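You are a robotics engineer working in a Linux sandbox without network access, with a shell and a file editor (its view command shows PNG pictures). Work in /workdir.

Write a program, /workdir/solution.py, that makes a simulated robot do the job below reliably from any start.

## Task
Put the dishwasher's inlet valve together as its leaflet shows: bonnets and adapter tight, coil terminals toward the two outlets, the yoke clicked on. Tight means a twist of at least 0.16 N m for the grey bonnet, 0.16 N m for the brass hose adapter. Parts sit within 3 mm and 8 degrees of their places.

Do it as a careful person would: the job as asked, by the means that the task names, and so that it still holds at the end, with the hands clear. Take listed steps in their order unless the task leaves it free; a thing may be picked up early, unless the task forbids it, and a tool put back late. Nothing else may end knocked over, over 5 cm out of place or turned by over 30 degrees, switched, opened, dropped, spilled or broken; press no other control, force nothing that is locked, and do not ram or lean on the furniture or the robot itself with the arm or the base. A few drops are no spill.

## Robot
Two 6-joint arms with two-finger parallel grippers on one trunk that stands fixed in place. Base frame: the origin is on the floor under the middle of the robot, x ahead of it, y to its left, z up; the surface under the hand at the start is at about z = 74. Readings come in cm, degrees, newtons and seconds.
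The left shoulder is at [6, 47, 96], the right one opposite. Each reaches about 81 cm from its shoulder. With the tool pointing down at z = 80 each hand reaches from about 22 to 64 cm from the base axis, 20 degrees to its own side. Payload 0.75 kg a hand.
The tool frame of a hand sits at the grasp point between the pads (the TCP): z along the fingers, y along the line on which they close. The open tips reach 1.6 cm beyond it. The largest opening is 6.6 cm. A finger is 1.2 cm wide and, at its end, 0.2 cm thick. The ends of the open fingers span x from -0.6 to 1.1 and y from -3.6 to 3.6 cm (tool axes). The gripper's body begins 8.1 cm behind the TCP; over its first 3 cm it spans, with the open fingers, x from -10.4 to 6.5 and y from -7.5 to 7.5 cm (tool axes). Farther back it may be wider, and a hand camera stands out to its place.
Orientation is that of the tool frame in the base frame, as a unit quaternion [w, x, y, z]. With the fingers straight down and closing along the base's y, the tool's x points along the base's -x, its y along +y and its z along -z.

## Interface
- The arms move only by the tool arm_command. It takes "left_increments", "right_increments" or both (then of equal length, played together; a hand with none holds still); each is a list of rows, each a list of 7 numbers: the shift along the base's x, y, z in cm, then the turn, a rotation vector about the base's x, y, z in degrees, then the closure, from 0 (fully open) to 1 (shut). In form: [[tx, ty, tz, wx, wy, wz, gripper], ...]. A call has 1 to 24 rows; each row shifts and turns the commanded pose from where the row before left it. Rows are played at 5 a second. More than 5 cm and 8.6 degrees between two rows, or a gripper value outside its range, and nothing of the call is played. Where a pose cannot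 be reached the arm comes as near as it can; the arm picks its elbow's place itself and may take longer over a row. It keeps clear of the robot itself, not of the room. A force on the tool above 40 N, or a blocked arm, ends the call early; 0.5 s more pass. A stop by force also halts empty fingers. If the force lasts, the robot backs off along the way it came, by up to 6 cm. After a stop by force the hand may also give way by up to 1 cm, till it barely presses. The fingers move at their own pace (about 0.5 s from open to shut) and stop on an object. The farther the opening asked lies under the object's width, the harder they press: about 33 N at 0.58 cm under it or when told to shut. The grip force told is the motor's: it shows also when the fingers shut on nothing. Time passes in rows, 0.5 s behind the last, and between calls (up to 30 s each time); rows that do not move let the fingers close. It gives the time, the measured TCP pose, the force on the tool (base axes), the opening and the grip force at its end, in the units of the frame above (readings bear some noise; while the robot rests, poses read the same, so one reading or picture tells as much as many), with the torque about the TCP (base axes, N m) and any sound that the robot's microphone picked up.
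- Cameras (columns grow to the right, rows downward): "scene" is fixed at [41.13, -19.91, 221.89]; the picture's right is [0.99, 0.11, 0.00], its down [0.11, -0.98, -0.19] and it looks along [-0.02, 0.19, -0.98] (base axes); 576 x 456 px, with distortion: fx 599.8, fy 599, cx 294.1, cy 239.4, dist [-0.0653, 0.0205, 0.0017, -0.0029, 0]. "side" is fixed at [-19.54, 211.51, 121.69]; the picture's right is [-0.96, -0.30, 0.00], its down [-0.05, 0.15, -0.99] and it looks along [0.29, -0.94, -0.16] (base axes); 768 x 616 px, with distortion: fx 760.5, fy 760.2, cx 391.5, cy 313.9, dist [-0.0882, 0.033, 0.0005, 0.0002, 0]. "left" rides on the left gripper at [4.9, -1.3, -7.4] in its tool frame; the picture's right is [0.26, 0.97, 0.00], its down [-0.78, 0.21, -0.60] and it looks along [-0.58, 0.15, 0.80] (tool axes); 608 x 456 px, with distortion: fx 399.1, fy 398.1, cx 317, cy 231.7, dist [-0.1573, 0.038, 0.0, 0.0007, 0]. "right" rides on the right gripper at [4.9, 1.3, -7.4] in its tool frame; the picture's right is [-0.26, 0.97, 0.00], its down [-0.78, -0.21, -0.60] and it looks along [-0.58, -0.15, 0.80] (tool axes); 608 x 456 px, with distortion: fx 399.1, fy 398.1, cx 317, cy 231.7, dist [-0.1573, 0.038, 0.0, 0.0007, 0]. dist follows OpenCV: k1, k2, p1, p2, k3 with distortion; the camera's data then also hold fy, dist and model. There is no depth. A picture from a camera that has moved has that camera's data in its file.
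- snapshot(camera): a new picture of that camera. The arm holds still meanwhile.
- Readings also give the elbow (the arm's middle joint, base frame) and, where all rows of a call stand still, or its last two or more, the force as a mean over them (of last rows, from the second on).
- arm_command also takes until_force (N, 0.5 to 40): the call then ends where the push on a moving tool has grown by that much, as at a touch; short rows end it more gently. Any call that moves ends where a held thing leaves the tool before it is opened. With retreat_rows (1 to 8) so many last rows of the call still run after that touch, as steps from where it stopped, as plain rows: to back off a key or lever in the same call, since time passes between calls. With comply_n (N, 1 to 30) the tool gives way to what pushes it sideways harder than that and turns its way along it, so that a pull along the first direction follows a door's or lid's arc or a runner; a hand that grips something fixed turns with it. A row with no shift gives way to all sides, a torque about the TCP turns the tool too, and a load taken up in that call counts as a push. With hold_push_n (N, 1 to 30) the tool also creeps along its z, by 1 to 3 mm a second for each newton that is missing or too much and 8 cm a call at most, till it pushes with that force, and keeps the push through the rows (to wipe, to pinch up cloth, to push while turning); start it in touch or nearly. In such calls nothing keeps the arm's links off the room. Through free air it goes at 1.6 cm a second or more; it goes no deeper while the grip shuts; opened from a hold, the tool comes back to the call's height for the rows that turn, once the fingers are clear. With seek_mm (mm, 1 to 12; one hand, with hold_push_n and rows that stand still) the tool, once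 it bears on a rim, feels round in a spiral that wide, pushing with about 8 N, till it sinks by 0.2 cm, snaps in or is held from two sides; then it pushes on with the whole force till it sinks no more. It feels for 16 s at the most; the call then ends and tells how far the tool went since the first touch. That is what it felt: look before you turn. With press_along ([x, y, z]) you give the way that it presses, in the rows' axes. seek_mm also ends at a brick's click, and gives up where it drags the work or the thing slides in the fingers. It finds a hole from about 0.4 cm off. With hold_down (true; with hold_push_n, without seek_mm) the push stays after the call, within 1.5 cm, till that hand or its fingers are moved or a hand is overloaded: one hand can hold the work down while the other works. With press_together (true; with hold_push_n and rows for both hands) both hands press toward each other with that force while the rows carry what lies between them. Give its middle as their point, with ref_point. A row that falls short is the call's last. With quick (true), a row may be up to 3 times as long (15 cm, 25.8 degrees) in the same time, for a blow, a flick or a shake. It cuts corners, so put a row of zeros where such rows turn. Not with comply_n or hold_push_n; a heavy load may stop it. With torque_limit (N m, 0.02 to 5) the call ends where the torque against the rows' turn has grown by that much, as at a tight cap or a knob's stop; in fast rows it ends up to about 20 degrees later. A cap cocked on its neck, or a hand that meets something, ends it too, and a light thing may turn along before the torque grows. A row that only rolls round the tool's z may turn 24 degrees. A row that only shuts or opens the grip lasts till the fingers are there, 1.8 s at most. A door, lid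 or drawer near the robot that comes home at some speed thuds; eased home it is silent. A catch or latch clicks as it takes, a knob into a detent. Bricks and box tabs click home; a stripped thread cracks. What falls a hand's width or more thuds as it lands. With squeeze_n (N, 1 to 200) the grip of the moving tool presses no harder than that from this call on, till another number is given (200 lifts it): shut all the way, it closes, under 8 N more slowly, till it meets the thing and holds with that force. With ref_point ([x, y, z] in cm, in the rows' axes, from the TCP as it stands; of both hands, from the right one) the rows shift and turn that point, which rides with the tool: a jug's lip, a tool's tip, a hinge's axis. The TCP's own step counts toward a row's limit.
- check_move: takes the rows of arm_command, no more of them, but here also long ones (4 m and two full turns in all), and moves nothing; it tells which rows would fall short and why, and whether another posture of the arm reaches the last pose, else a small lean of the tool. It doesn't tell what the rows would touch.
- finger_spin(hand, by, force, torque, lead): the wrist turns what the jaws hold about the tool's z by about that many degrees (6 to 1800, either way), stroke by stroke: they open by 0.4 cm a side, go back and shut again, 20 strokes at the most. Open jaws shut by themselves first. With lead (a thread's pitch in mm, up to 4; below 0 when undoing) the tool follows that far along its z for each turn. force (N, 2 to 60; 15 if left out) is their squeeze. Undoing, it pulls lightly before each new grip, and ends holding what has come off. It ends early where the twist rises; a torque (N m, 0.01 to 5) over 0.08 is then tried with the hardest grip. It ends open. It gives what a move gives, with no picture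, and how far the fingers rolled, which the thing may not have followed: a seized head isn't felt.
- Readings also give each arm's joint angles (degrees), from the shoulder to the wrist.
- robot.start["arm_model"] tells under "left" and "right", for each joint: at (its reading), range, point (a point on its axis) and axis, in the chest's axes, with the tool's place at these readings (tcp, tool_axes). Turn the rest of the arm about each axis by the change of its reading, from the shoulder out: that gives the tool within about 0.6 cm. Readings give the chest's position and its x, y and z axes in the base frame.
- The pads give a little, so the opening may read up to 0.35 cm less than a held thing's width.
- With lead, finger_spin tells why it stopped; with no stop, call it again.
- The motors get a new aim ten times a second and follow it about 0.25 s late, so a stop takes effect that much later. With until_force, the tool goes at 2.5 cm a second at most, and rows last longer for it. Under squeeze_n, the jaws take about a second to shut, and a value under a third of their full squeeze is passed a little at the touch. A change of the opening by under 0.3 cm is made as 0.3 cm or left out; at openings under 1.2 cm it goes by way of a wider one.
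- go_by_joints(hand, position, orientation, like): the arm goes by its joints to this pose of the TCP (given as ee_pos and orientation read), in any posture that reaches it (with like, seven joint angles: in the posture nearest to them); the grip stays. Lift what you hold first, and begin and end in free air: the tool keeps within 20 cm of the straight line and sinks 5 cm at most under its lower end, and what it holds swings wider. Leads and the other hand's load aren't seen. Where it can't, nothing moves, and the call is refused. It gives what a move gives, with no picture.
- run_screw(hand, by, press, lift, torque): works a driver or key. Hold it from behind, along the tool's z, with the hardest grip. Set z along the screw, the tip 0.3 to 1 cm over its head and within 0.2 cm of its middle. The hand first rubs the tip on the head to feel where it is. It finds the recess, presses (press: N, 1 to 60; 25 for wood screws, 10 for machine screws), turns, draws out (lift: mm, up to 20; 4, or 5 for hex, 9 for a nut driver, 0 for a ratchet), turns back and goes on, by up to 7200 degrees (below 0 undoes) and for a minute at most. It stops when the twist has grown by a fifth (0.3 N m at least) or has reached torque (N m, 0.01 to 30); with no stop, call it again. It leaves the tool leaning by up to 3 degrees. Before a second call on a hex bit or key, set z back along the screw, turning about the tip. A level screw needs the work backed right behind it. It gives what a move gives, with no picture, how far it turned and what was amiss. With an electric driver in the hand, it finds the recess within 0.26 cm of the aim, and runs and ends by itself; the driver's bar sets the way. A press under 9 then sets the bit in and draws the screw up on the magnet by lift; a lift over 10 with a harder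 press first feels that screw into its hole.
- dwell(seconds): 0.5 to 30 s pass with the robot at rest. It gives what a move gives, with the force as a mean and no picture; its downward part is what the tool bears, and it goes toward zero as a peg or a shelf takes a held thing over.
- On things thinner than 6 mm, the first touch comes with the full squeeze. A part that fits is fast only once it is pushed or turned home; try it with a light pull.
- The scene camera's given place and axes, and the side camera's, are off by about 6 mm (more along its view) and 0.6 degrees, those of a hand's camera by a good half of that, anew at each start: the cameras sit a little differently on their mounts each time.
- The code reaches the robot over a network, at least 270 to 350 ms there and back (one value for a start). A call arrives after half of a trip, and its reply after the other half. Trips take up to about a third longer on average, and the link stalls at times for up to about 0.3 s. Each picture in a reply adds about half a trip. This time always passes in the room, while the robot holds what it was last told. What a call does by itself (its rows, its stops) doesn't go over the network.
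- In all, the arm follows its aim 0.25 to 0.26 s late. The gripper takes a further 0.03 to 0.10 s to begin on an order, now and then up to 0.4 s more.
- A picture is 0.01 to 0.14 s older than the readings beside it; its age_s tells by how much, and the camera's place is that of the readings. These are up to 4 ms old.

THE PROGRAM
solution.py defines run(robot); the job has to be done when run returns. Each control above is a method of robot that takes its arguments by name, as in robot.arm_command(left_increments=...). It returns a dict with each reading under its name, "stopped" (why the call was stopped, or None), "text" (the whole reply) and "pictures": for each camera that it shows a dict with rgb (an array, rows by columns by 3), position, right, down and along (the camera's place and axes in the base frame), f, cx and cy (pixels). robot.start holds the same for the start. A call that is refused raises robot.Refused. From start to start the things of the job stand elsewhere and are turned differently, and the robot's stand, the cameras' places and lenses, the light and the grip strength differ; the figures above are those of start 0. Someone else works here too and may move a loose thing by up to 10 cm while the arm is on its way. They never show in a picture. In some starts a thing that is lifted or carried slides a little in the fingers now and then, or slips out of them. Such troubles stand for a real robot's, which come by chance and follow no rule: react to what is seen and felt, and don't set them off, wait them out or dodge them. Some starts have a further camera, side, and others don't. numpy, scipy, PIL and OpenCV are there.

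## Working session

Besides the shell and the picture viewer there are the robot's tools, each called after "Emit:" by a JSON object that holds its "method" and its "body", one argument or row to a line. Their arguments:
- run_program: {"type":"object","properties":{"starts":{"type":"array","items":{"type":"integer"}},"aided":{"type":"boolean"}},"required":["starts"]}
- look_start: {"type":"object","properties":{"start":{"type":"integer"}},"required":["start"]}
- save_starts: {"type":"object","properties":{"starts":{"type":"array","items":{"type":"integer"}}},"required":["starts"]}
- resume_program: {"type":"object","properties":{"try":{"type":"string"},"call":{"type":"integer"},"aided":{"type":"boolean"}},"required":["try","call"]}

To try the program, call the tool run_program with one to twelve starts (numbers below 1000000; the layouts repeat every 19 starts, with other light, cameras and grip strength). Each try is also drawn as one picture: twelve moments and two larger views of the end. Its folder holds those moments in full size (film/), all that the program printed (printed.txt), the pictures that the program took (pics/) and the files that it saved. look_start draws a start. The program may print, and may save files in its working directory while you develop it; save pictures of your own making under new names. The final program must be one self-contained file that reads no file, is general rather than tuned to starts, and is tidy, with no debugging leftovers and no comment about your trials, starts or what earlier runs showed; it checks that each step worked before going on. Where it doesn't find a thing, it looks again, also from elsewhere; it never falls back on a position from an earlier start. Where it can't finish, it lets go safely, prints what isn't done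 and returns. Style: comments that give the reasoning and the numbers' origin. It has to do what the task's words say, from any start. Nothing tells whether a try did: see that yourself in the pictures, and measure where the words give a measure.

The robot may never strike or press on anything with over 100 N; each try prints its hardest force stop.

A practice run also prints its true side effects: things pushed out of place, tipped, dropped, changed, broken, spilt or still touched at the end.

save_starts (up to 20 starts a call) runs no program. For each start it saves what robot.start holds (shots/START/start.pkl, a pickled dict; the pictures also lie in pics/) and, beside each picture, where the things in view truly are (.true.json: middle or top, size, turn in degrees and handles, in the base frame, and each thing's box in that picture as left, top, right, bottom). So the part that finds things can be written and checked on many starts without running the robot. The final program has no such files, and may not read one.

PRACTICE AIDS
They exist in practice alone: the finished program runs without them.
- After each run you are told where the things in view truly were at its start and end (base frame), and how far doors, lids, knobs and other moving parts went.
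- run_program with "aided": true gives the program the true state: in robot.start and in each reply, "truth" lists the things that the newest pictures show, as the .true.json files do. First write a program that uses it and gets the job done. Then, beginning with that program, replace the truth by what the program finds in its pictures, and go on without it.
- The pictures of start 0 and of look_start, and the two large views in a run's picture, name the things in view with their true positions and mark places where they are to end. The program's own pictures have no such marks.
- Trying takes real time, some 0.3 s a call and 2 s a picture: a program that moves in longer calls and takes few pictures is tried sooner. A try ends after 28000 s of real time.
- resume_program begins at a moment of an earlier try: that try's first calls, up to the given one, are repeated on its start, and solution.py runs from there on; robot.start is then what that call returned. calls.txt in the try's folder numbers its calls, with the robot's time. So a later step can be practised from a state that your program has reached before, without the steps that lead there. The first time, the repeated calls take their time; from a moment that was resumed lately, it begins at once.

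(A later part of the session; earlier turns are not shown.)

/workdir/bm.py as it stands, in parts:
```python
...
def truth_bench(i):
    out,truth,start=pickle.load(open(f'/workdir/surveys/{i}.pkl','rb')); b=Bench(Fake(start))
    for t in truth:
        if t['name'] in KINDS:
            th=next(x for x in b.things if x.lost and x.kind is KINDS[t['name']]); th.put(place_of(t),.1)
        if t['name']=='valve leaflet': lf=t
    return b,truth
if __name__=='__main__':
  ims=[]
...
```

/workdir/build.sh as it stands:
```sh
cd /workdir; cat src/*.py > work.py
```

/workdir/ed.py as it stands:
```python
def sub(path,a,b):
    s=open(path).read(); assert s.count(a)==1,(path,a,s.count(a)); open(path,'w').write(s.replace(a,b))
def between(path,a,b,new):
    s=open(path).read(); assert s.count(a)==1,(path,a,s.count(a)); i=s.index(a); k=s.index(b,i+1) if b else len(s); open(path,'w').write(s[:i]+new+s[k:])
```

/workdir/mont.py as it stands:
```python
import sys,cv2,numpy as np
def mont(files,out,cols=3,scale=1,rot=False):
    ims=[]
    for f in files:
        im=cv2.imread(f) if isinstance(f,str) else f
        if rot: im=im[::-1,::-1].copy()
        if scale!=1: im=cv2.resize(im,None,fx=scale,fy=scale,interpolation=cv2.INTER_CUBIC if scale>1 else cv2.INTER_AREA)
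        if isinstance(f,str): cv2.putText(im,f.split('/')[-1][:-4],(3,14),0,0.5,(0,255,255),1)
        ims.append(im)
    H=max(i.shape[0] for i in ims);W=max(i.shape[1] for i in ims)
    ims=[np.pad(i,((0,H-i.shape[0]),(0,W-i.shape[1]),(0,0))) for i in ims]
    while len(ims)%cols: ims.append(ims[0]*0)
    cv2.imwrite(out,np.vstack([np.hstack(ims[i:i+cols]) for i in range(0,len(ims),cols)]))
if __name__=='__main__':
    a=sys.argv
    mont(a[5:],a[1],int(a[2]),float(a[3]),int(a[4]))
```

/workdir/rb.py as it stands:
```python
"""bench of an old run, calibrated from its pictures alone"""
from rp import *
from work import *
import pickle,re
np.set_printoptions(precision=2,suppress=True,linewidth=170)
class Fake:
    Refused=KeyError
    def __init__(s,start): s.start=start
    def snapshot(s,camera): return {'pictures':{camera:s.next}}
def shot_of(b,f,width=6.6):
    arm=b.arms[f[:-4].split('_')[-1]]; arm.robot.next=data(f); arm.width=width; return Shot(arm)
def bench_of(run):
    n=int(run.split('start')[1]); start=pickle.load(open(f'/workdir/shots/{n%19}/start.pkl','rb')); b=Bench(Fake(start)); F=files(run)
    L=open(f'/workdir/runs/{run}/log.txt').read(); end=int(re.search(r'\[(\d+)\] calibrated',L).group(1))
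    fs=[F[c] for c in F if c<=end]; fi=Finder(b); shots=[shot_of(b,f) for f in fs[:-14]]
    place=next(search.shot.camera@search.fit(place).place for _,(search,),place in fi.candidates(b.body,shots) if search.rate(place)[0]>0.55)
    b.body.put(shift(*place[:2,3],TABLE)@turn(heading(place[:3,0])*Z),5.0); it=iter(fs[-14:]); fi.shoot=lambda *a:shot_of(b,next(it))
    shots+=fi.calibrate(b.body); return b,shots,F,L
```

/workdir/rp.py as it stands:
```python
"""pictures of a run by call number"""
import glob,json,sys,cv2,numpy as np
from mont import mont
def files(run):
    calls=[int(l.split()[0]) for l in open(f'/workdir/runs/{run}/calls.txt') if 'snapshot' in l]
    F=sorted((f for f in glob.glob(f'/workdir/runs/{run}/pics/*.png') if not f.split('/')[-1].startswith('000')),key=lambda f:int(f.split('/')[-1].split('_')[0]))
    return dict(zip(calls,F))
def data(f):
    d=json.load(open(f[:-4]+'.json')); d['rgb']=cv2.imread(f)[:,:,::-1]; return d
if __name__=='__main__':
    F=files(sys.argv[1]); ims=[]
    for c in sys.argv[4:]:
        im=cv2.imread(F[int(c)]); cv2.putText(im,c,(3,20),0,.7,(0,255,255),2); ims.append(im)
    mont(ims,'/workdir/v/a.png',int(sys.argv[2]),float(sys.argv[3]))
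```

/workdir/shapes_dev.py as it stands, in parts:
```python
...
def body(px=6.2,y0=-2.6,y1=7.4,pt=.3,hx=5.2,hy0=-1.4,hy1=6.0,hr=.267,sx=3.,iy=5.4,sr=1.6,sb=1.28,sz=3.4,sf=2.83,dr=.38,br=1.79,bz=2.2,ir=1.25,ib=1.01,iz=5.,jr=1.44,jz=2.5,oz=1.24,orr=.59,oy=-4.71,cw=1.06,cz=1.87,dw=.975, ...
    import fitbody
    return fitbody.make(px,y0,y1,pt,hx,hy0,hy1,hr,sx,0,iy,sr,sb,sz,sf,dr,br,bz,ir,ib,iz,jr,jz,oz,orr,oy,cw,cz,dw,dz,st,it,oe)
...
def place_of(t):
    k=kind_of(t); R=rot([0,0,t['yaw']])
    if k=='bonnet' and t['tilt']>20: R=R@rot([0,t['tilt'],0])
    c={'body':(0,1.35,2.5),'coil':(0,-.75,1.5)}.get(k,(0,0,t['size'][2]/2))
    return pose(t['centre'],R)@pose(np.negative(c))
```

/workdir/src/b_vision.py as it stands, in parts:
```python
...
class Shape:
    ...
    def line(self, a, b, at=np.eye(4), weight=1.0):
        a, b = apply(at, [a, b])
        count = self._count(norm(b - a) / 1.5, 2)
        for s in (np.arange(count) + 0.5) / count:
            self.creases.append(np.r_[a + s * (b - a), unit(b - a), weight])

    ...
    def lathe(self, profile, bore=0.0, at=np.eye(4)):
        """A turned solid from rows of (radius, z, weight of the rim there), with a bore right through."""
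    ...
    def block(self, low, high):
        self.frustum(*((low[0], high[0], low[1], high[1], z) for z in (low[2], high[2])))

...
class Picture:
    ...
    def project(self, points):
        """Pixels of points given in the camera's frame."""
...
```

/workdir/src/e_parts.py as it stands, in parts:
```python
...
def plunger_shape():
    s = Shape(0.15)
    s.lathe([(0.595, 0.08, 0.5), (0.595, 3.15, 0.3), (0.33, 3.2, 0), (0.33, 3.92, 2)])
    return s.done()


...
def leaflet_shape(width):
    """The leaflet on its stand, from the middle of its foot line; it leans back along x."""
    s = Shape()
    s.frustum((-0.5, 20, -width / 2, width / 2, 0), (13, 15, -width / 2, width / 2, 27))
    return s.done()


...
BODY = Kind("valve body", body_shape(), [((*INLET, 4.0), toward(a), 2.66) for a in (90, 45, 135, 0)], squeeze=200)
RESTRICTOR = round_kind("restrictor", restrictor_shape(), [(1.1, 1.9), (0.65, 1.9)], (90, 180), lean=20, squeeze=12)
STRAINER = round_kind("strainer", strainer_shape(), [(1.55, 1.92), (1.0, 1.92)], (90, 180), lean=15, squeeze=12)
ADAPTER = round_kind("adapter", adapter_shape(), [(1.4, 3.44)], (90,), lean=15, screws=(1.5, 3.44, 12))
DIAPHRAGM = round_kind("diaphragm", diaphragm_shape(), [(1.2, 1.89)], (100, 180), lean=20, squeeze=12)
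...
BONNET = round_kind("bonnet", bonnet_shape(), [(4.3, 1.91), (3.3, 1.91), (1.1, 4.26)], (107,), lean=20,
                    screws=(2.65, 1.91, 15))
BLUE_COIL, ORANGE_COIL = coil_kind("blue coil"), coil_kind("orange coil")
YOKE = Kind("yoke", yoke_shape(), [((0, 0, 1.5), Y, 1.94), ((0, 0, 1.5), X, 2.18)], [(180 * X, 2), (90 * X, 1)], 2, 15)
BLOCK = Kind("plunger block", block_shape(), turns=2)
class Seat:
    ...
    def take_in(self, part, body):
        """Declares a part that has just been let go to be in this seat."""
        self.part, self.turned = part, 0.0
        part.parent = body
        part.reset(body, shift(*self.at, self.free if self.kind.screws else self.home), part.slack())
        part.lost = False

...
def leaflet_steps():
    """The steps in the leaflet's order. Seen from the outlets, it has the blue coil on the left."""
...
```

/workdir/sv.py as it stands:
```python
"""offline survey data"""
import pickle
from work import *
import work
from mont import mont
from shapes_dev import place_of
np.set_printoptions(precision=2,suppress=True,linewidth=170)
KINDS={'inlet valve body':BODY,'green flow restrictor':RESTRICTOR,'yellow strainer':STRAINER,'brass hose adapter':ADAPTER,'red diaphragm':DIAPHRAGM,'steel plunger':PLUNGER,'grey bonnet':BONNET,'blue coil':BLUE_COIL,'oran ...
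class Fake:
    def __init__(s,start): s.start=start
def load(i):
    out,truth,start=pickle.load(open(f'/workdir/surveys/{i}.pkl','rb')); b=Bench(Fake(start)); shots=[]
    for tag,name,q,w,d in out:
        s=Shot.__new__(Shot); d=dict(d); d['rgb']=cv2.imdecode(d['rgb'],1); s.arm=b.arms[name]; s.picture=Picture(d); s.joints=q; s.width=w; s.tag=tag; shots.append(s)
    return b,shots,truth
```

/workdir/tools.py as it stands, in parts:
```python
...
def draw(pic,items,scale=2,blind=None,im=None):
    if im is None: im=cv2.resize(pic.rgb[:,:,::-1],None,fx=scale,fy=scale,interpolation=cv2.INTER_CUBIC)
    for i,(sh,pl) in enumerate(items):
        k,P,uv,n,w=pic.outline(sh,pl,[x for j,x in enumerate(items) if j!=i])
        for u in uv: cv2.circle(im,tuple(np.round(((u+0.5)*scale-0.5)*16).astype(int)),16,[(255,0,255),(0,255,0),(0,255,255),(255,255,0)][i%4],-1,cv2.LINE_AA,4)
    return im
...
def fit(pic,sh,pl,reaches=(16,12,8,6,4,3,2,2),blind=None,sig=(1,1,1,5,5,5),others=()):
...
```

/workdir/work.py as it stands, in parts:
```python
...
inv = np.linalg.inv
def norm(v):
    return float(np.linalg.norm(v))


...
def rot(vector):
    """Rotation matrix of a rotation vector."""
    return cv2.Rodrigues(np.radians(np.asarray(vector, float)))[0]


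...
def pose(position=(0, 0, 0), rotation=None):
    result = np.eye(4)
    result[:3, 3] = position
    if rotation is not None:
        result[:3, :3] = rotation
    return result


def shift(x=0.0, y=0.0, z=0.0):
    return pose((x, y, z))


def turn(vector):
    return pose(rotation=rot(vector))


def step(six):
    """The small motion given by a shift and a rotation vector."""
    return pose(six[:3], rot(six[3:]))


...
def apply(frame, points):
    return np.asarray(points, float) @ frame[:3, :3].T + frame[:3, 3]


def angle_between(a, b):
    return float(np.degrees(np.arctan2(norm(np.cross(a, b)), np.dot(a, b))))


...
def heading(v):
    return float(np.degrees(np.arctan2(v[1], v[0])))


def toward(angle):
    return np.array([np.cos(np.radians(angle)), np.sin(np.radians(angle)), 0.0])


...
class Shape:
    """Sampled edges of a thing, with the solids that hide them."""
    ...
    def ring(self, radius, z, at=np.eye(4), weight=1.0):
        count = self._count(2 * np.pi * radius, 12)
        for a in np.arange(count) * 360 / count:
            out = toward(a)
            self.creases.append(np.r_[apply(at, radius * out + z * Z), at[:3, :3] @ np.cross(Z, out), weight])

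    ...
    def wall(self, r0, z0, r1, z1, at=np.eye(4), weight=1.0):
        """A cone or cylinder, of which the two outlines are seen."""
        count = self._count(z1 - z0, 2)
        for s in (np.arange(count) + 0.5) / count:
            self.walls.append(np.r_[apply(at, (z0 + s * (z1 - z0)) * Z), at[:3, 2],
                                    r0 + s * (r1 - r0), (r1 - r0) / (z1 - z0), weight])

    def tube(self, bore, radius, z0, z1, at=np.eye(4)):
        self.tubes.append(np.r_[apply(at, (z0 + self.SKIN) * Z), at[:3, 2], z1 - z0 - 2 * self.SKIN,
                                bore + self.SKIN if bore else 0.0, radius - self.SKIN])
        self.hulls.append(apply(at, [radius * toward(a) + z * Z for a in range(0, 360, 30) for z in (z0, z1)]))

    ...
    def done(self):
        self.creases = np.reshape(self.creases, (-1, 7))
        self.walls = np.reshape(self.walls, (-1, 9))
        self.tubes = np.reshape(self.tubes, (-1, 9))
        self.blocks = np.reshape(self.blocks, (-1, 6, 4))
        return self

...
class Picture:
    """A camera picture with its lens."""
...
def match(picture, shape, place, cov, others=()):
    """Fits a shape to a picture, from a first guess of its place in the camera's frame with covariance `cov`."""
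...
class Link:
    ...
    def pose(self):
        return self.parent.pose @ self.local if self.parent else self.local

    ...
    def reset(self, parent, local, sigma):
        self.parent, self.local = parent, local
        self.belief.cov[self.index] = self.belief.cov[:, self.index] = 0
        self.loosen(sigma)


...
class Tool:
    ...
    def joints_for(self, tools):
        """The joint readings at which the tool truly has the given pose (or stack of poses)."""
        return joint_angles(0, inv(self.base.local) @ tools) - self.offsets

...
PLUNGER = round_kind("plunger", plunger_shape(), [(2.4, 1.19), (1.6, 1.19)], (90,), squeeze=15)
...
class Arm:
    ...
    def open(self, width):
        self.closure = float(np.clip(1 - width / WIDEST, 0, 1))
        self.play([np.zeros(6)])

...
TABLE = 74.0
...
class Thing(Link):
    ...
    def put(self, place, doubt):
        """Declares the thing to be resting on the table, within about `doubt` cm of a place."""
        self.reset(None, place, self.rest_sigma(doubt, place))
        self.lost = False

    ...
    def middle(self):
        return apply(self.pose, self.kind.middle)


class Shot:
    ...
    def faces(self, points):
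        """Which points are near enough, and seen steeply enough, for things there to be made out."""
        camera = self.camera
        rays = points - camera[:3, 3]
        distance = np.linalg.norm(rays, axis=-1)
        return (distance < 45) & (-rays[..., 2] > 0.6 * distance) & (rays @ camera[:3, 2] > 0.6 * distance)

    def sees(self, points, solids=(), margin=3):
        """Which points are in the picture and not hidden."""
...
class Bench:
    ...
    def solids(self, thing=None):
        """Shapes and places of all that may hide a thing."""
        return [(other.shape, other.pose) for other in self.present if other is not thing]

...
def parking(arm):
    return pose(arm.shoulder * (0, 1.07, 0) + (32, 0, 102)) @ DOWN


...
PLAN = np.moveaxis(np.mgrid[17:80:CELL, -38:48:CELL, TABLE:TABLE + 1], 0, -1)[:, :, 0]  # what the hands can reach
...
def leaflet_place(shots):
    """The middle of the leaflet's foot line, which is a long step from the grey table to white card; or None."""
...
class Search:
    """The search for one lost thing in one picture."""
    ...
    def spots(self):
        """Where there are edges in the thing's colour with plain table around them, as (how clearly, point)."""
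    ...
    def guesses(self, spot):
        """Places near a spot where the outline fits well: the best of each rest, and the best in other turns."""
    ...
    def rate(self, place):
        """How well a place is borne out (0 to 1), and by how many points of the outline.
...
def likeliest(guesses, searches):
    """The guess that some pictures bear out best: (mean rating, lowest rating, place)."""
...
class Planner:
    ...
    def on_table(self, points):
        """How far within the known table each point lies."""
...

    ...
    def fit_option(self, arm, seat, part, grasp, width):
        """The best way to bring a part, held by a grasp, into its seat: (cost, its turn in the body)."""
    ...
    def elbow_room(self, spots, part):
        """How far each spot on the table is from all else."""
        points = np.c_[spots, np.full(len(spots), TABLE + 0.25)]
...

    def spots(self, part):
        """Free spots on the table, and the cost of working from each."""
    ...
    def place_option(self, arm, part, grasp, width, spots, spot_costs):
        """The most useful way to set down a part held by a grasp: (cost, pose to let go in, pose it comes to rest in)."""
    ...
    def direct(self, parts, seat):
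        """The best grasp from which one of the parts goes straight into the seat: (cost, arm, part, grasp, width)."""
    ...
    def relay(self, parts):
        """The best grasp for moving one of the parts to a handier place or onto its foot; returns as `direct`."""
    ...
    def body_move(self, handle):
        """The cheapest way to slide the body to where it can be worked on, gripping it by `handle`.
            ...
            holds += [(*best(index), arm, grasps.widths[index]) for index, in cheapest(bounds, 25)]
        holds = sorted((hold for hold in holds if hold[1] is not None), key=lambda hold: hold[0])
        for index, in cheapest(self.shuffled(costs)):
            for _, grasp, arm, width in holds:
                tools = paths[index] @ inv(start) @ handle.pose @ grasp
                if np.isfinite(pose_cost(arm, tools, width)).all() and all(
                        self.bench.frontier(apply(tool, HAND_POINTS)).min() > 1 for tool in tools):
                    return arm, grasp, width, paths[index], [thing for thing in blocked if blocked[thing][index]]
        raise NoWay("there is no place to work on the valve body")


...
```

View /workdir/v/a.png

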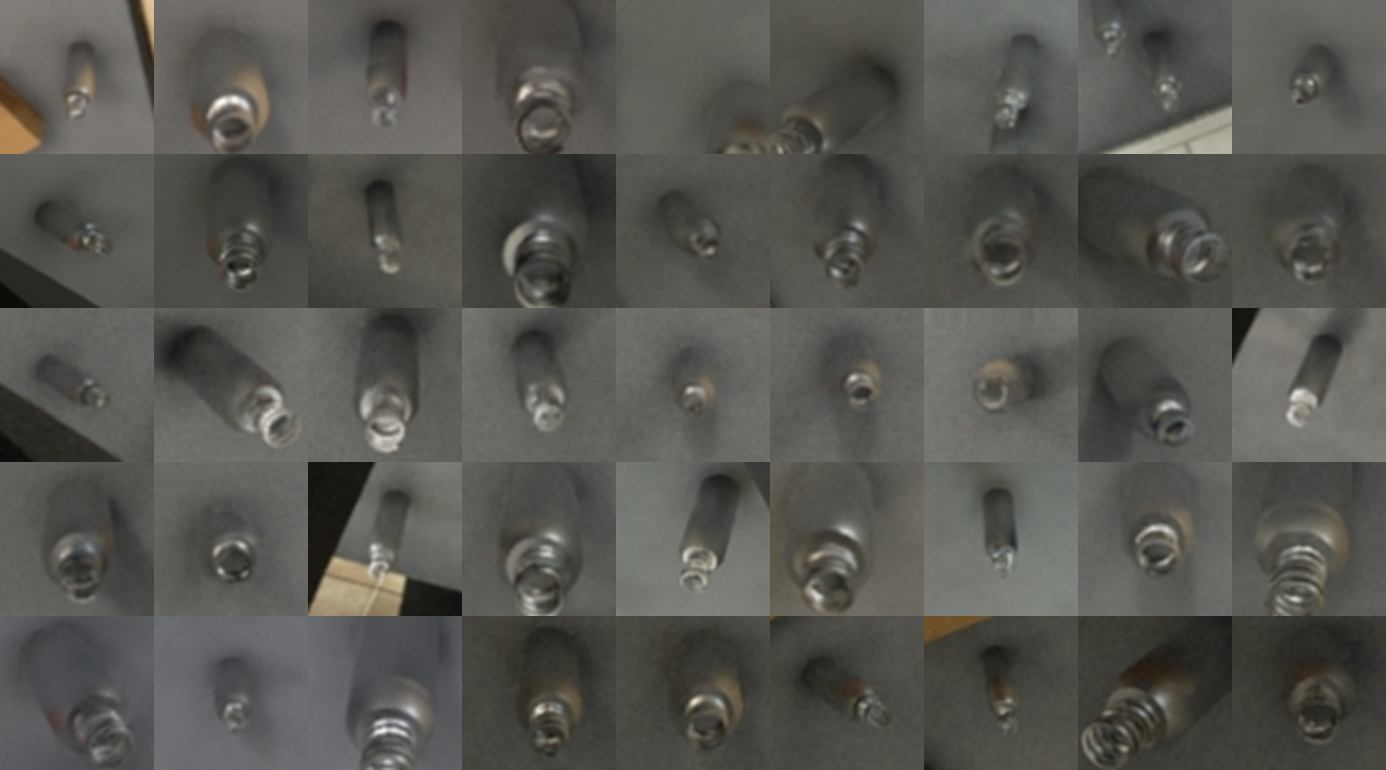

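```bash
cd /workdir; cat > t.py <<'E'
from rb import *
import work,sv
V=pickle.load(open('plungers.pkl','rb'))
def mk(wall,foot,top,spring,sw):
    s=Shape(0.15); s.ring(.595,.08,weight=foot); s.ring(.595,3.15,weight=top); s.ring(.33,3.92,weight=spring); s.wall(.595,.08,.595,3.15,weight=wall); s.wall(.33,3.2,.33,3.92,weight=sw)
    s.tube(0,.595,.08,3.15); s.tube(0,.33,3.2,3.92); return s.done()
var={'old':PLUNGER.shape,'b':mk(.5,.5,.2,2,1),'c':mk(.3,.3,.1,2,1.5)}
R={k:[] for k in var}; N={k:[] for k in var}; rng=np.random.default_rng(0)
for i,(run,c,f,pl,cam,near) in enumerate(V):
    p=Picture(data(f)); cov=np.diag(np.square([.2,.2,.02,.2,.2,.1]))
    for k,sh in var.items():
        m=match(p,sh,pl,cov); R[k].append((m.support,norm(pl[:3,3]),abs(inv(pl)[2,3])/norm(pl[:3,3]),norm((inv(pl)@m.place)[:2,3])))
        q=pl@shift(*(3*toward(rng.uniform(0,360)))); N[k].append(match(p,sh,q,cov*4).support)
for k,x in R.items():
    x=np.array(x); print(k,'false',np.percentile(N[k],[50,75,90]))
    for nm,sel in (('near steep',(x[:,1]<24)&(x[:,2]>.88)),('near slant',(x[:,1]<24)&(x[:,2]<=.88)),('far steep',(x[:,1]>=24)&(x[:,2]>.88)),('far slant',(x[:,1]>=24)&(x[:,2]<=.88))):
        print('  ',nm,sel.sum(),np.percentile(x[sel,0],[0,5,25,50,90]),'moved',np.percentile(x[sel,3],[50,90]))
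E
python3 t.py
```

```text
old false [0.12 0.2  0.32]
   near steep 92 [0.05 0.25 0.35 0.46 0.61] moved [0.17 0.31]
   near slant 29 [0.3  0.33 0.42 0.51 0.71] moved [0.23 0.47]
   far steep 27 [0.31 0.31 0.36 0.45 0.67] moved [0.18 0.29]
   far slant 75 [0.15 0.35 0.46 0.56 0.76] moved [0.2  0.49]
b false [0.14 0.2  0.31]
   near steep 92 [0.1  0.31 0.4  0.5  0.63] moved [0.17 0.36]
   near slant 29 [0.33 0.36 0.43 0.52 0.68] moved [0.24 0.52]
   far steep 27 [0.3  0.36 0.4  0.47 0.66] moved [0.19 0.4 ]
   far slant 75 [0.16 0.36 0.44 0.54 0.73] moved [0.2  0.49]
c false [0.16 0.23 0.32]
   near steep 92 [0.12 0.31 0.46 0.53 0.68] moved [0.18 0.42]
   near slant 29 [0.32 0.38 0.48 0.55 0.67] moved [0.22 0.52]
   far steep 27 [0.32 0.38 0.48 0.54 0.69] moved [0.18 0.42]
   far slant 75 [0.2  0.34 0.45 0.53 0.72] moved [0.19 0.53]
```

```bash
cd /workdir; python3 - <<'E'
from ed import *
sub('src/e_parts.py',"""    s.lathe([(0.595, 0.08, 0.5), (0.595, 3.15, 0.3), (0.33, 3.2, 0), (0.33, 3.92, 2)])
    return s.done()""","""    # The polished wall mirrors the table and often fades into it; the spring on top always glints.
    for radius, z0, z1, wall, rims in ((0.595, 0.08, 3.15, 0.3, (0.3, 0.1)), (0.33, 3.2, 3.92, 1.5, (0, 2))):
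        s.tube(0, radius, z0, z1)
        s.wall(radius, z0, radius, z1, weight=wall)
        for z, weight in zip((z0, z1), rims):
            s.ring(radius, z, weight=weight)
    return s.done()""")
E
sh build.sh; cat > t.py <<'E'
from rb import *
import sys
names={k.name:k for k in (ORANGE_COIL,BLUE_COIL,ADAPTER,STRAINER,RESTRICTOR,DIAPHRAGM,BLOCK,YOKE,BONNET)}
from sv import KINDS,place_of
for n in map(int,sys.argv[1:]):
    run=f'036_start{n}'; b,shots,F,L=bench_of(run)
    pl=leaflet_place(shots); b.leaflets=[(leaflet_shape(42),pl),(leaflet_shape(60),pose(pl[:3,3]+(2,-51,0)))]
    truth=pickle.load(open(f'surveys/{n}.pkl','rb'))[1]; P=[]
    tb=next(t for t in truth if 'body' in t['name']); off=b.body.pose@inv(place_of(tb))
    for t in truth:
        k=KINDS.get(t['name'])
        if k is PLUNGER: P.append(apply(off,t['centre']))
        elif k and k is not BODY: next(x for x in b.things if x.lost and x.kind is k).put(off@place_of(t),.1)
    th=b.things[-1]; S=[Search(b,s,th) for s in shots]; spots=sorted([(c,p,s) for s in S for c,p in s.spots()],key=lambda r:-r[0]); T=[];Fa=[]
    for rank,(c,p,s) in enumerate(spots[:8+2*len(shots)]):
        g=s.guesses(p); r,_,place=likeliest(g,[s])
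        if r>.3:
            pts=apply(place,PLUNGER.points[::4]); panel=[s]+[o for o in S if o is not s and o.shot.faces(pts).all() and o.shot.sees(pts,b.solids()).mean()>.9][:3]
            r2,_,place=likeliest(g,panel); m=apply(place,PLUNGER.middle); d=[norm(m-q) for q in P]
            (T if min(d)<1.3 else Fa).append(f"{rank}:{r:.2f}/{r2:.2f}x{len(panel)}"+('ab'[np.argmin(d)] if min(d)<1.3 else f'@{m[0]:.0f},{m[1]:.0f}')+('L' if place[2,2]<.5 else ''))
    print(n,'TRUE',*T[:9]); print('   FALSE',*[x for x in Fa if float(x.split('/')[1][:4])>.28][:9])
E
(python3 t.py 1 2 3 4 5 6 > /tmp/o1 & python3 t.py 7 8 9 11 15 17 > /tmp/o2; wait; cat /tmp/o1 /tmp/o2)
```

```text
1 TRUE 0:0.62/0.60x2a 1:0.61/0.55x2a 7:0.51/0.56x4b 9:0.50/0.56x4b 10:0.66/0.55x4b 11:0.62/0.56x4b 13:0.68/0.59x3a 21:0.62/0.55x4b 35:0.70/0.58x4b
   FALSE 5:0.59/0.41x4@41,17L 6:0.33/0.33x1@30,10L 14:0.32/0.32x1@23,14L 22:0.34/0.34x1@50,-10L 34:0.50/0.31x4@42,18L 36:0.37/0.37x1@40,2L 38:0.61/0.34x3@24,5L 41:0.70/0.70x1@21,18 56:0.43/0.43x1@40,2L
2 TRUE 0:0.74/0.56x2b 1:0.66/0.62x4a 2:0.67/0.61x4a 3:0.57/0.60x4a 4:0.56/0.58x2b 6:0.55/0.61x4a 8:0.61/0.60x2b 10:0.77/0.63x2b
   FALSE 9:0.39/0.31x4@48,33L 13:0.48/0.33x4@39,14L 14:0.31/0.31x1@49,33L 18:0.41/0.41x1@55,14L 20:0.33/0.33x1@29,-1 21:0.82/0.37x4@63,30L 30:0.38/0.38x1@55,16L 31:0.48/0.38x4@62,30L 36:0.51/0.51x1@53,30L
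3 TRUE 0:0.74/0.56x4b 4:0.59/0.54x4b 7:0.49/0.50x3a 9:0.67/0.59x4b 19:0.66/0.56x4b 23:0.46/0.53x3a 30:0.55/0.57x4b
   FALSE 1:0.43/0.35x4@28,6L 2:0.43/0.37x3@28,6L 3:0.42/0.30x3@28,-24L 5:0.41/0.34x4@28,3L 6:0.68/0.42x3@28,12L 10:0.31/0.29x2@27,25L 11:0.38/0.36x3@28,23L 12:0.31/0.32x2@28,-8L 16:0.61/0.35x3@28,21L
4 TRUE 0:0.61/0.65x3a 2:0.78/0.69x3a 3:0.75/0.68x4b 4:0.78/0.68x4b 6:0.66/0.54x4a 7:0.55/0.69x4b 8:0.64/0.68x4b 13:0.61/0.69x4b 15:0.60/0.65x4b
   FALSE 24:0.33/0.31x2@23,-24L 28:0.42/0.42x1@30,1L 32:0.43/0.36x2@24,37L 33:0.38/0.38x1@23,4L 34:0.37/0.38x2@45,26L 35:0.57/0.46x3@50,-28L 37:0.49/0.39x2@45,26L 39:0.49/0.29x3@24,13L 42:0.42/0.42x1@28,7L
5 TRUE 0:0.48/0.49x4a 1:0.72/0.45x3b 3:0.59/0.49x4a 4:0.54/0.49x4a 5:0.61/0.49x4a 6:0.54/0.45x4a 9:0.76/0.52x4a 10:0.68/0.47x4a 11:0.72/0.53x4a
   FALSE 8:0.62/0.62x1@78,47L 13:0.63/0.47x2@18,12L 17:0.65/0.53x2@16,12L 18:0.51/0.35x3@45,25L 20:0.46/0.46x1@16,-15L 23:0.44/0.44x1@16,-35L 30:0.39/0.40x4@31,-0 34:0.39/0.42x2@23,35L 41:0.32/0.31x2@18,-19
6 TRUE 0:0.63/0.52x4b 6:0.48/0.48x3a 8:0.52/0.46x4b 9:0.47/0.44x4b 20:0.46/0.48x4b 22:0.49/0.45x3a 23:0.58/0.43x3b 34:0.53/0.45x4b 47:0.54/0.48x3a
   FALSE 10:0.49/0.32x4@45,14L 11:0.37/0.41x3@25,17L 12:0.60/0.60x1@31,-24L 14:0.49/0.49x1@22,30L 15:0.40/0.36x3@64,-23L 16:0.42/0.34x2@23,35L 17:0.35/0.33x2@24,-30L 21:0.33/0.33x1@16,1L 26:0.34/0.34x1@17,-17L
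7 TRUE 1:0.68/0.58x3a 2:0.75/0.58x4b 4:0.58/0.59x4b 5:0.56/0.57x4b 6:0.56/0.59x4b 8:0.61/0.59x4b 9:0.50/0.60x4b 11:0.65/0.53x2a 13:0.64/0.61x4b
   FALSE 0:0.64/0.43x2@22,18L 3:0.47/0.47x1@32,7L 7:0.37/0.38x2@24,17L 10:0.58/0.30x2@23,24L 15:0.33/0.29x3@47,42L 18:0.57/0.33x4@32,10 19:0.44/0.35x2@22,35L 22:0.30/0.29x3@23,-23L 23:0.37/0.37x1@21,30L
8 TRUE 2:0.59/0.53x4a 3:0.62/0.53x4a 4:0.50/0.55x4a 5:0.48/0.49x3b 6:0.51/0.53x4a 9:0.56/0.49x4b 13:0.41/0.47x3b
   FALSE 0:0.56/0.43x2@25,14L 1:0.53/0.37x4@32,28L 11:0.49/0.32x3@21,18L 14:0.46/0.37x2@22,20L 16:0.51/0.36x2@23,-8L 17:0.32/0.33x3@22,-22L 18:0.50/0.44x2@16,6L 20:0.45/0.45x1@18,39L 22:0.34/0.36x2@27,37
9 TRUE 1:0.74/0.59x4a 2:0.63/0.59x2b 3:0.67/0.64x3b 5:0.63/0.62x4a 6:0.61/0.58x4a 7:0.71/0.63x2b 8:0.69/0.61x4a 9:0.68/0.61x4a 13:0.57/0.57x4a
   FALSE 4:0.35/0.33x2@28,-19L 11:0.60/0.41x3@29,18L 17:0.58/0.35x2@28,-7 18:0.60/0.32x2@26,-17L 19:0.37/0.37x1@28,-1L 20:0.46/0.37x2@28,24L 24:0.54/0.37x2@27,9L 27:0.36/0.29x2@65,-9L 29:0.70/0.41x2@21,19
11 TRUE 1:0.57/0.57x4a 5:0.53/0.53x1b 6:0.64/0.49x3a 22:0.78/0.61x2a
   FALSE 3:0.50/0.31x3@23,20L 4:0.60/0.51x2@20,8L 8:0.42/0.39x3@24,17L 10:0.37/0.29x2@22,32L 11:0.45/0.52x2@48,36L 14:0.33/0.29x2@16,-38L 17:0.39/0.39x1@38,18L 18:0.54/0.54x1@21,31 26:0.32/0.37x2@21,-24L
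15 TRUE 4:0.59/0.56x4a 7:0.74/0.63x3b 8:0.78/0.60x4a 10:0.64/0.60x4a 11:0.68/0.56x2b 15:0.57/0.60x4a 18:0.61/0.59x3b 19:0.75/0.60x4a 22:0.61/0.58x2b
   FALSE 0:0.37/0.32x2@30,6L 2:0.32/0.29x3@33,5L 3:0.55/0.44x2@24,11L 5:0.57/0.57x1@40,10L 6:0.42/0.42x1@30,6L 14:0.34/0.35x3@47,33L 16:0.42/0.30x4@33,4L 23:0.49/0.52x2@51,-32L 25:0.40/0.38x4@39,13L
17 TRUE 0:0.75/0.46x4b 2:0.48/0.38x4b 3:0.51/0.50x2a 11:0.36/0.29x4b 13:0.61/0.43x4b 14:0.48/0.38x4b 23:0.37/0.34x4b 26:0.50/0.38x4b 41:0.61/0.54x2a
   FALSE 5:0.43/0.43x1@33,-34L 18:0.42/0.34x3@38,-17L 27:0.31/0.34x3@25,-21L 31:0.55/0.57x2@50,-37L 34:0.56/0.40x2@23,16L 42:0.31/0.37x3@46,15L 45:0.38/0.34x3@40,-17L 48:0.37/0.35x3@25,-20L 49:0.57/0.56x2@50,-37L
```

```bash
cd /workdir; cat > t.py <<'E'
from rb import *
b,shots,F,L=bench_of('036_start2'); b.body.lost=True
th=b.things[1]
for calls,spot in (([(745,4.8),(748,1.2),(754,4.2),(760,4.2)],(52.6,-.3,75.8)),([(775,4.2),(778,4.2)],(36.7,3.8,75.8))):
    S=[Search(b,shot_of(b,F[c],w),th) for c,w in calls]; spot=np.array(spot)
    G=S[0].guesses(spot)+S[1].guesses(spot)
    for g in G:
        r=[s.rate(g) for s in S]
        print('up',g[2,:3].round(),'term %4.0f'%heading(-g[:3,1]),apply(g,th.kind.middle),' '.join(f'{a:.2f}/{n:.0f}' for a,n in r))
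    print()
E
python3 t.py
```

```text
up [-1.  0.  0.] term  180 [52.38  0.71 75.81] 0.50/162 0.40/108 0.60/157 0.56/166
up [1. 0. 0.] term   -0 [53.83  0.84 75.81] 0.51/148 0.34/90 0.60/139 0.57/144
up [-1.  0.  0.] term  172 [52.23  0.81 75.81] 0.49/162 0.50/103 0.60/157 0.57/166
up [ 0. -1.  0.] term  -90 [52.95  0.83 76.46] 0.43/166 0.35/106 0.50/160 0.44/163
up [ 0.  0. -1.] term  172 [52.98  0.51 75.5 ] 0.30/159 0.29/128 0.47/158 0.46/159
up [0. 0. 1.] term  180 [52.9   0.39 75.5 ] 0.23/162 0.25/111 0.44/162 0.46/162
up [-1.  0.  0.] term  180 [52.1   1.1  75.81] 0.50/162 0.52/110 0.60/157 0.57/166
up [-1.  0.  0.] term  172 [52.33  0.96 75.81] 0.48/162 0.51/105 0.61/158 0.57/166
up [1. 0. 0.] term   -0 [53.12  1.11 75.81] 0.54/148 0.47/94 0.61/137 0.60/144
up [ 0. -1.  0.] term   90 [53.23  1.02 76.46] 0.43/166 0.32/112 0.49/162 0.44/164

up [-1.  0.  0.] term  180 [36.2   5.07 75.81] 0.69/163 0.83/152
up [1. 0. 0.] term   -0 [37.56  5.05 75.81] 0.58/158 0.78/150
up [1. 0. 0.] term  180 [36.18  4.93 75.81] 0.55/162 0.71/164
up [ 0. -1.  0.] term   90 [36.9   4.97 76.46] 0.53/170 0.61/161
up [-1.  0.  0.] term  180 [36.12  5.08 75.81] 0.69/163 0.83/152
up [-1.  0.  0.] term  172 [36.15  4.97 75.81] 0.69/163 0.83/152
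up [1. 0. 0.] term   -8 [37.58  4.96 75.81] 0.58/158 0.78/150
up [ 0. -1.  0.] term   83 [36.9   4.94 76.46] 0.53/170 0.61/170
```

```bash
cd /workdir; cat > t.py <<'E'
from rb import *
from tools import draw
b,shots,F,L=bench_of('036_start2'); b.body.lost=True
th=b.things[1]; ims=[]
for calls,spot in (([(745,4.8),(754,4.2),(760,4.2)],(52.6,-.3,75.8)),([(775,4.2),(778,4.2)],(36.7,3.8,75.8)),([(1553,4.8),(1546,4.8)],(31.3,7.7,76.4))):
    S=[Search(b,shot_of(b,F[c],w),th) for c,w in calls]; spot=np.array(spot)
    G=S[0].guesses(spot)+S[1].guesses(spot)
    g=likeliest([g for g in G if g[2,0]<-.5 and abs(heading(-g[:3,1]))>150] if spot[2]<76 else G,S)[2]
    for s in S[-3:]:
        m=s.fit(g); im=draw(s.picture,[(th.shape,m.place)],3); u,v=(s.picture.project(apply(m.place,th.kind.middle))+.5)*3
        ims.append(cv2.getRectSubPix(im,(460,460),(float(u),float(v))))
mont(ims[1:],'v/a.png',3)
E
python3 t.py
```

```text
Traceback (most recent call last):
  File "/workdir/t.py", line 6, in <module>
    S=[Search(b,shot_of(b,F[c],w),th) for c,w in calls]; spot=np.array(spot)
                          ~^^^
KeyError: 1553
```

View /workdir/v/a.png

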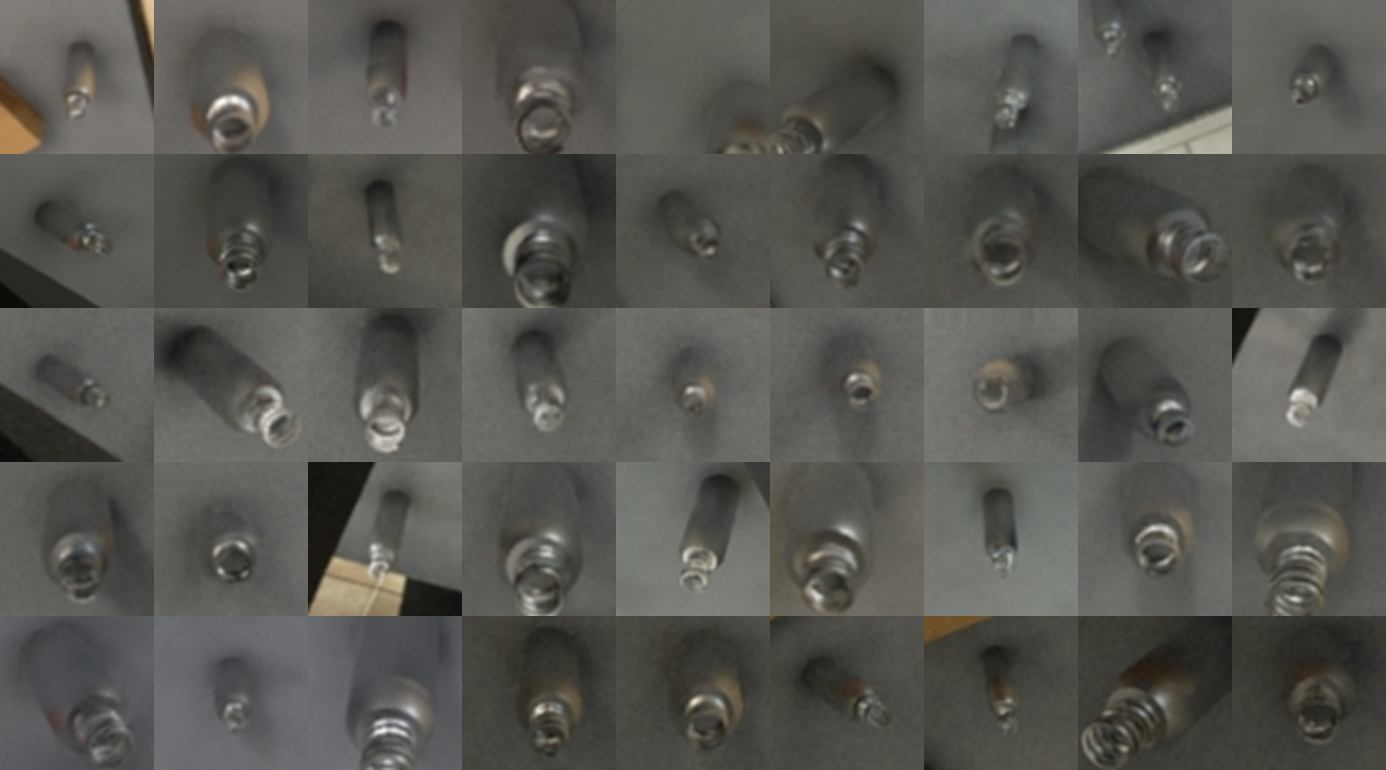

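```bash
cd /workdir; C=$(python3 -c "
from rp import *
F=files('036_start2'); g=lambda n:next(c for c in F if f'/{n}_' in F[c]); print(f'({g(1553)},4.8),({g(1546)},4.8)')"); sed -i "s/(1553,4.8),(1546,4.8)/$C/" t.py; rm v/a.png; python3 t.py
```

```text
(no output)
```

View /workdir/v/a.png

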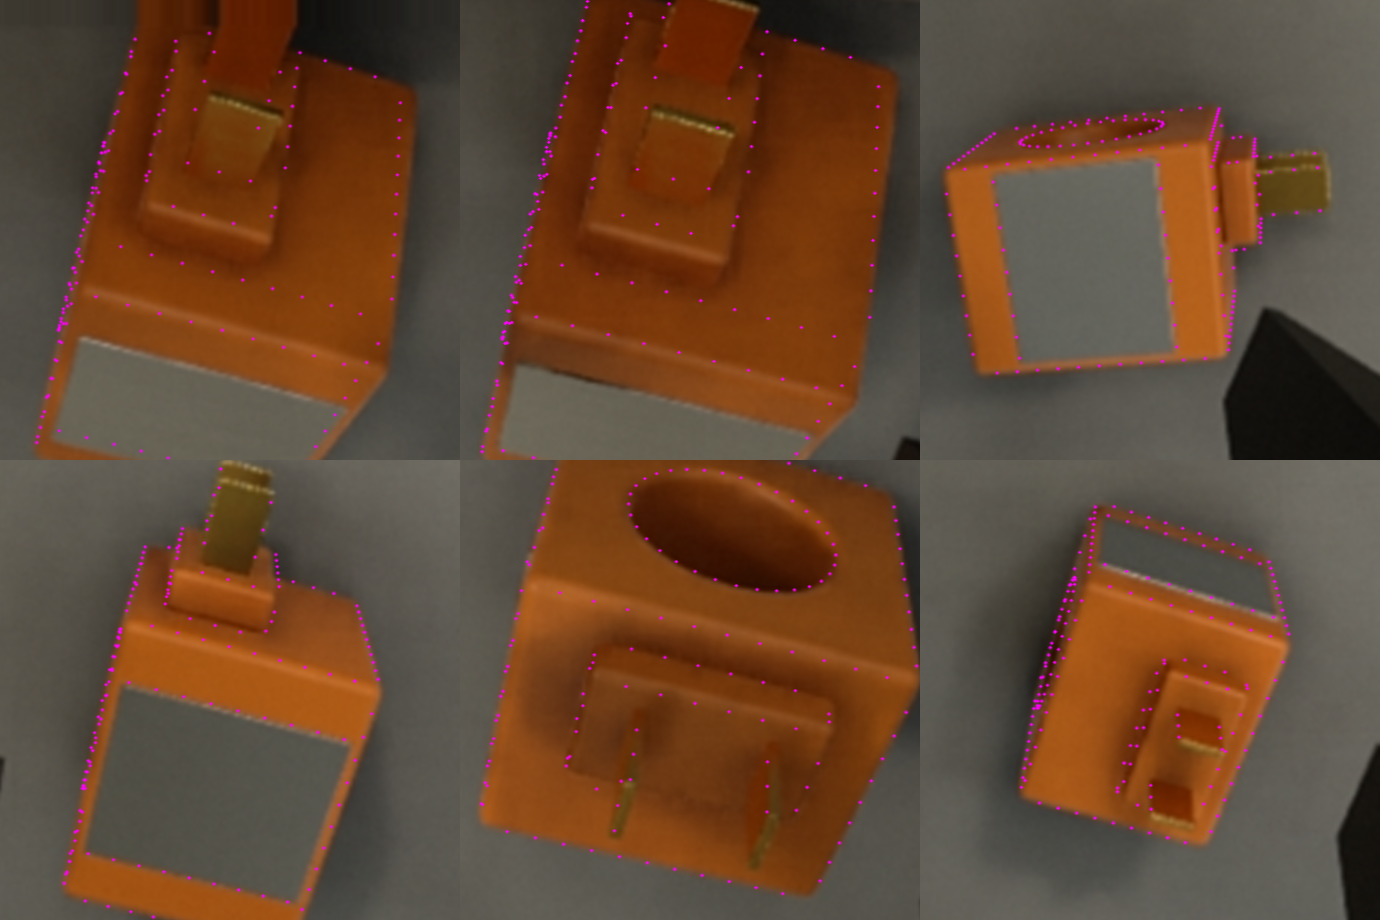

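```bash
cd /workdir; python3 - <<'E'
from ed import *
between('src/e_parts.py',"    s.block((-0.6, -3.3, 1.69)","        for y in (-1.1, 1.1):","""    for side in (-1, 1):
        s.ring(1.035, 1.5 + 1.5 * side)
        # The terminals count most: but for them, a coil looks the same from the front and the back.
        x = 0.58 * side
        s.block((x - 0.04, -3.3, 1.69), (x + 0.04, -2.3, 2.29))
        s.line((x, -3.3, 1.69), (x, -3.3, 2.29), weight=5)
        for z in (1.69, 2.29):
            s.line((x, -2.5, z), (x, -3.3, z), weight=2.5)
""")
E
sed -n '/^def coil_shape/,/^def yoke/p' src/e_parts.py; cat ed.py; cat > ps.py <<'E'
"""kinematic test of the planner: does a fallen part get into its seat?"""
from bm import *
import sys
def setup(i):
    b,truth=truth_bench(i); lf=next(t for t in truth if t['name']=='valve leaflet')
    pl=pose((*lf['centre'][:2],74),rot((lf['yaw']+90)*Z))@shift(-9.7); b.leaflets=[(leaflet_shape(42),pl)]
    for a in b.arms.values(): a.tool.offsets=np.r_[0,0,0,np.random.default_rng(i).normal(0,3,3)]; a.tool.joints=a.tool.joints_for(parking(a))
    P=Planner(b)
    if not P.body_is_handy:
        arm,G,w,path,bl=P.body_move(b.body); b.body.put(path[-1],.1)
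        for t in bl:
            P.reserved=path; s,c=P.spots(t); t.put(shift(*s[c.argmin()],TABLE),.1)
        P.reserved=path[:0]
    return b,P
def trial(i,k,rest,rng,verbose=False):
    b,P=setup(i); steps=leaflet_steps(); seat=steps[k]; used=[]
    for s in steps[:k]:
        t=next(t for t in b.things if t.kind is s.kind and t not in used); used.append(t); s.take_in(t,b.body); t.local=shift(*s.at,s.home)
    parts=[t for t in b.things if t.kind is seat.kind and t not in used]; part=parts[0]; kind=part.kind
    if rest is not None:
        spots=PLAN[::4,::4,:2].reshape(-1,2); spots=spots[P.on_table(spots)>-1]; spots=spots[P.elbow_room(spots,part)>kind.radius+.3]
        part.put(shift(*spots[rng.integers(len(spots))],TABLE)@turn(rng.uniform(0,360)*Z)@kind.rests[rest][0],.1)
    out=[f'L{i} {kind.name} r{rest} {part.middle[:2].round()} body{b.body.pose[:2,3].round()}']
    for move in range(8):
        c=P.direct([part],seat)
        if c[0]==np.inf: c=P.relay([part])
        if c[0]==np.inf: return 99,out+['no grasp']
        _,arm,_,g,w=c; tool=part.pose@g@step(rng.normal(0,1,6)*(.07,.02,.12,.5,1.5,.5))
        if kind.round: part.local=part.local@turn((heading(g[:3,1])-90)*Z)
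        arm.tool.joints=arm.tool.joints_for(shift(z=3)@tool); part.reset(arm.tool,inv(tool)@part.pose,np.ones(6)); arm.held=part
        out.append(f'{arm.name[0]}{angle_between(tool[:3,2],-Z):.0f}')
        if P.fit_option(arm,seat,part,inv(part.local),w)[1] is not None: return move,out
        cost,stance,rs=P.place_option(arm,part,inv(part.local),w,*P.spots(part))
        if stance is None: return 98,out+['no place']
        out.append(f'>{angle_between((stance@inv(part.local))[:3,2],-Z):.0f} {rs[:2,3].round()} up{rs[2,:3].round().astype(int)};')
        part.put(rs@step(rng.normal(0,1,6)*(.1,.1,0,0,0,0)),.1); arm.held=None; arm.tool.joints=arm.tool.joints_for(parking(arm)); P.setbacks+=.3
    return 9,out
if __name__=='__main__':
    rng=np.random.default_rng(int(sys.argv[2])); n=int(sys.argv[1])
    for k in map(int,sys.argv[3:]):
        kind=leaflet_steps()[k].kind
        for rest in range(len(kind.rests)):
            t0=time.time(); R=[trial(int(rng.integers(19)),k,rest,rng) for _ in range(n)]
            print(kind.name,rest,[r[0] for r in R],'%.0fs'%(time.time()-t0))
            for r in [r for r in R if r[0]>kind.rests[rest][1]+2][:1]: print('     ',*r[1][:10],r[1][-1])
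E
sh build.sh; (python3 ps.py 6 0 0 2 3 5 > /tmp/o1 2>&1 & python3 ps.py 6 0 7 10 11 > /tmp/o2 2>&1; wait; cat /tmp/o1 /tmp/o2 | cut -c1-250)
```

```text
def coil_shape():
    s = Shape(0.2)
    s.box((-1.82, -1.82, 0), (1.82, 1.82, 3), corner=0.16)
    s.box((-1.11, -2.34, 1.3), (1.11, -1.7, 2.6), 0.5, 0.16)
    for side in (-1, 1):
        s.ring(1.035, 1.5 + 1.5 * side)
        # The terminals count most: but for them, a coil looks the same from the front and the back.
        x = 0.58 * side
        s.block((x - 0.04, -3.3, 1.69), (x + 0.04, -2.3, 2.29))
        s.line((x, -3.3, 1.69), (x, -3.3, 2.29), weight=5)
        for z in (1.69, 2.29):
            s.line((x, -2.5, z), (x, -3.3, z), weight=2.5)
        for y in (-1.1, 1.1):
            s.line((1.81 * side, y, 0.1), (1.81 * side, y, 2.9))
    return s.done()


def yoke_shape():
def sub(path,a,b):
    s=open(path).read(); assert s.count(a)==1,(path,a,s.count(a)); open(path,'w').write(s.replace(a,b))
def between(path,a,b,new):
    s=open(path).read(); assert s.count(a)==1,(path,a,s.count(a)); i=s.index(a); k=s.index(b,i+1) if b else len(s); open(path,'w').write(s[:i]+new+s[k:])
restrictor 0 [0, 0, 0, 0, 0, 0] 4s
restrictor 1 [1, 3, 0, 0, 0, 0] 3s
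restrictor 2 [1, 1, 2, 3, 2, 2] 12s
adapter 0 [1, 1, 2, 0, 0, 0] 5s
adapter 1 [1, 1, 1, 1, 2, 1] 7s
diaphragm 0 [0, 0, 1, 0, 0, 0] 3s
diaphragm 1 [1, 1, 1, 1, 1, 1] 9s
diaphragm 2 [9, 9, 9, 9, 9, 9] 4s
      L12 diaphragm r2 [ 64. -20.] body[41. 15.] r14 >14 [35.  2.] up[ 0  0 -1]; l1 >1 [35.  2.] up[ 0  0 -1]; l1 >1 [35.  2.] up[ 0  0 -1]; l1 >1 [35.  2.] up[ 0  0 -1]; l2 >0 [35.  2.] up[ 0  0 -1];
plunger 0 [0, 0, 0, 0, 0, 0] 2s
plunger 1 [9, 9, 9, 99, 9, 9] 7s
      L14 plunger r1 [ 54. -16.] body[44. 18.] r1 >1 [34. -2.] up[-1  0  0]; l0 >0 [34.  0.] up[1 0 0]; l3 >3 [34.  0.] up[1 0 0]; l1 >1 [34.  0.] up[1 0 0]; l3 >2 [34.  0.] up[1 0 0];
bonnet 0 [0, 1, 1, 0, 0, 1] 4s
bonnet 1 [2, 2, 1, 1, 1, 1] 10s
orange coil 0 [0, 99, 0, 0, 0, 0] 2s
      L4 orange coil r0 [59.  1.] body[38. 10.] no grasp no grasp
orange coil 1 [9, 9, 1, 1, 0, 1] 5s
      L0 orange coil r1 [55. 20.] body[39. 12.] l0 >0 [50. 27.] up[ 0 -1  0]; l1 >1 [50. 27.] up[ 0 -1  0]; l2 >2 [50. 27.] up[ 0 -1  0]; l2 >2 [50. 27.] up[ 0 -1  0]; l1 >2 [50. 27.] up[ 0 -1  0];
orange coil 2 [9, 9, 2, 1, 2, 9] 10s
      L13 orange coil r2 [ 40. -17.] body[39. 12.] r1 >1 [31. -3.] up[ 0  0 -1]; r1 >1 [31. -3.] up[ 0  0 -1]; r1 >1 [31. -3.] up[ 0  0 -1]; r1 >1 [31. -3.] up[ 0  0 -1]; r2 >1 [31. -1.] up[ 0  0 -1];
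orange coil 3 [9, 9, 1, 2, 6, 9] 9s
      L16 orange coil r3 [45. 34.] body[30. 10.] l46 >46 [52. 31.] up[-1  0  0]; l45 >45 [52. 32.] up[ 0 -1  0]; l1 >1 [52. 32.] up[ 0 -1  0]; l1 >1 [52. 32.] up[ 0 -1  0]; l1 >0 [52. 32.] up[ 0 -1  0];
orange coil 4 [3, 1, 2, 5, 1, 9] 7s
      L2 orange coil r4 [27. 38.] body[49. 18.] l46 >46 [34. 32.] up[1 0 0]; l47 >47 [34. 32.] up[1 0 0]; l47 >43 [34. 25.] up[ 0 -1  0]; l14 >14 [34. 19.] up[ 0 -1  0]; l44 l2
yoke 0 [1, 0, 0, 1, 0, 1] 3s
yoke 1 [99, 99, 99, 99, 99, 99] 2s
      L12 yoke r1 [57.  2.] body[41. 15.] no grasp no grasp
yoke 2 [0, 2, 0, 0, 1, 1] 3s
```

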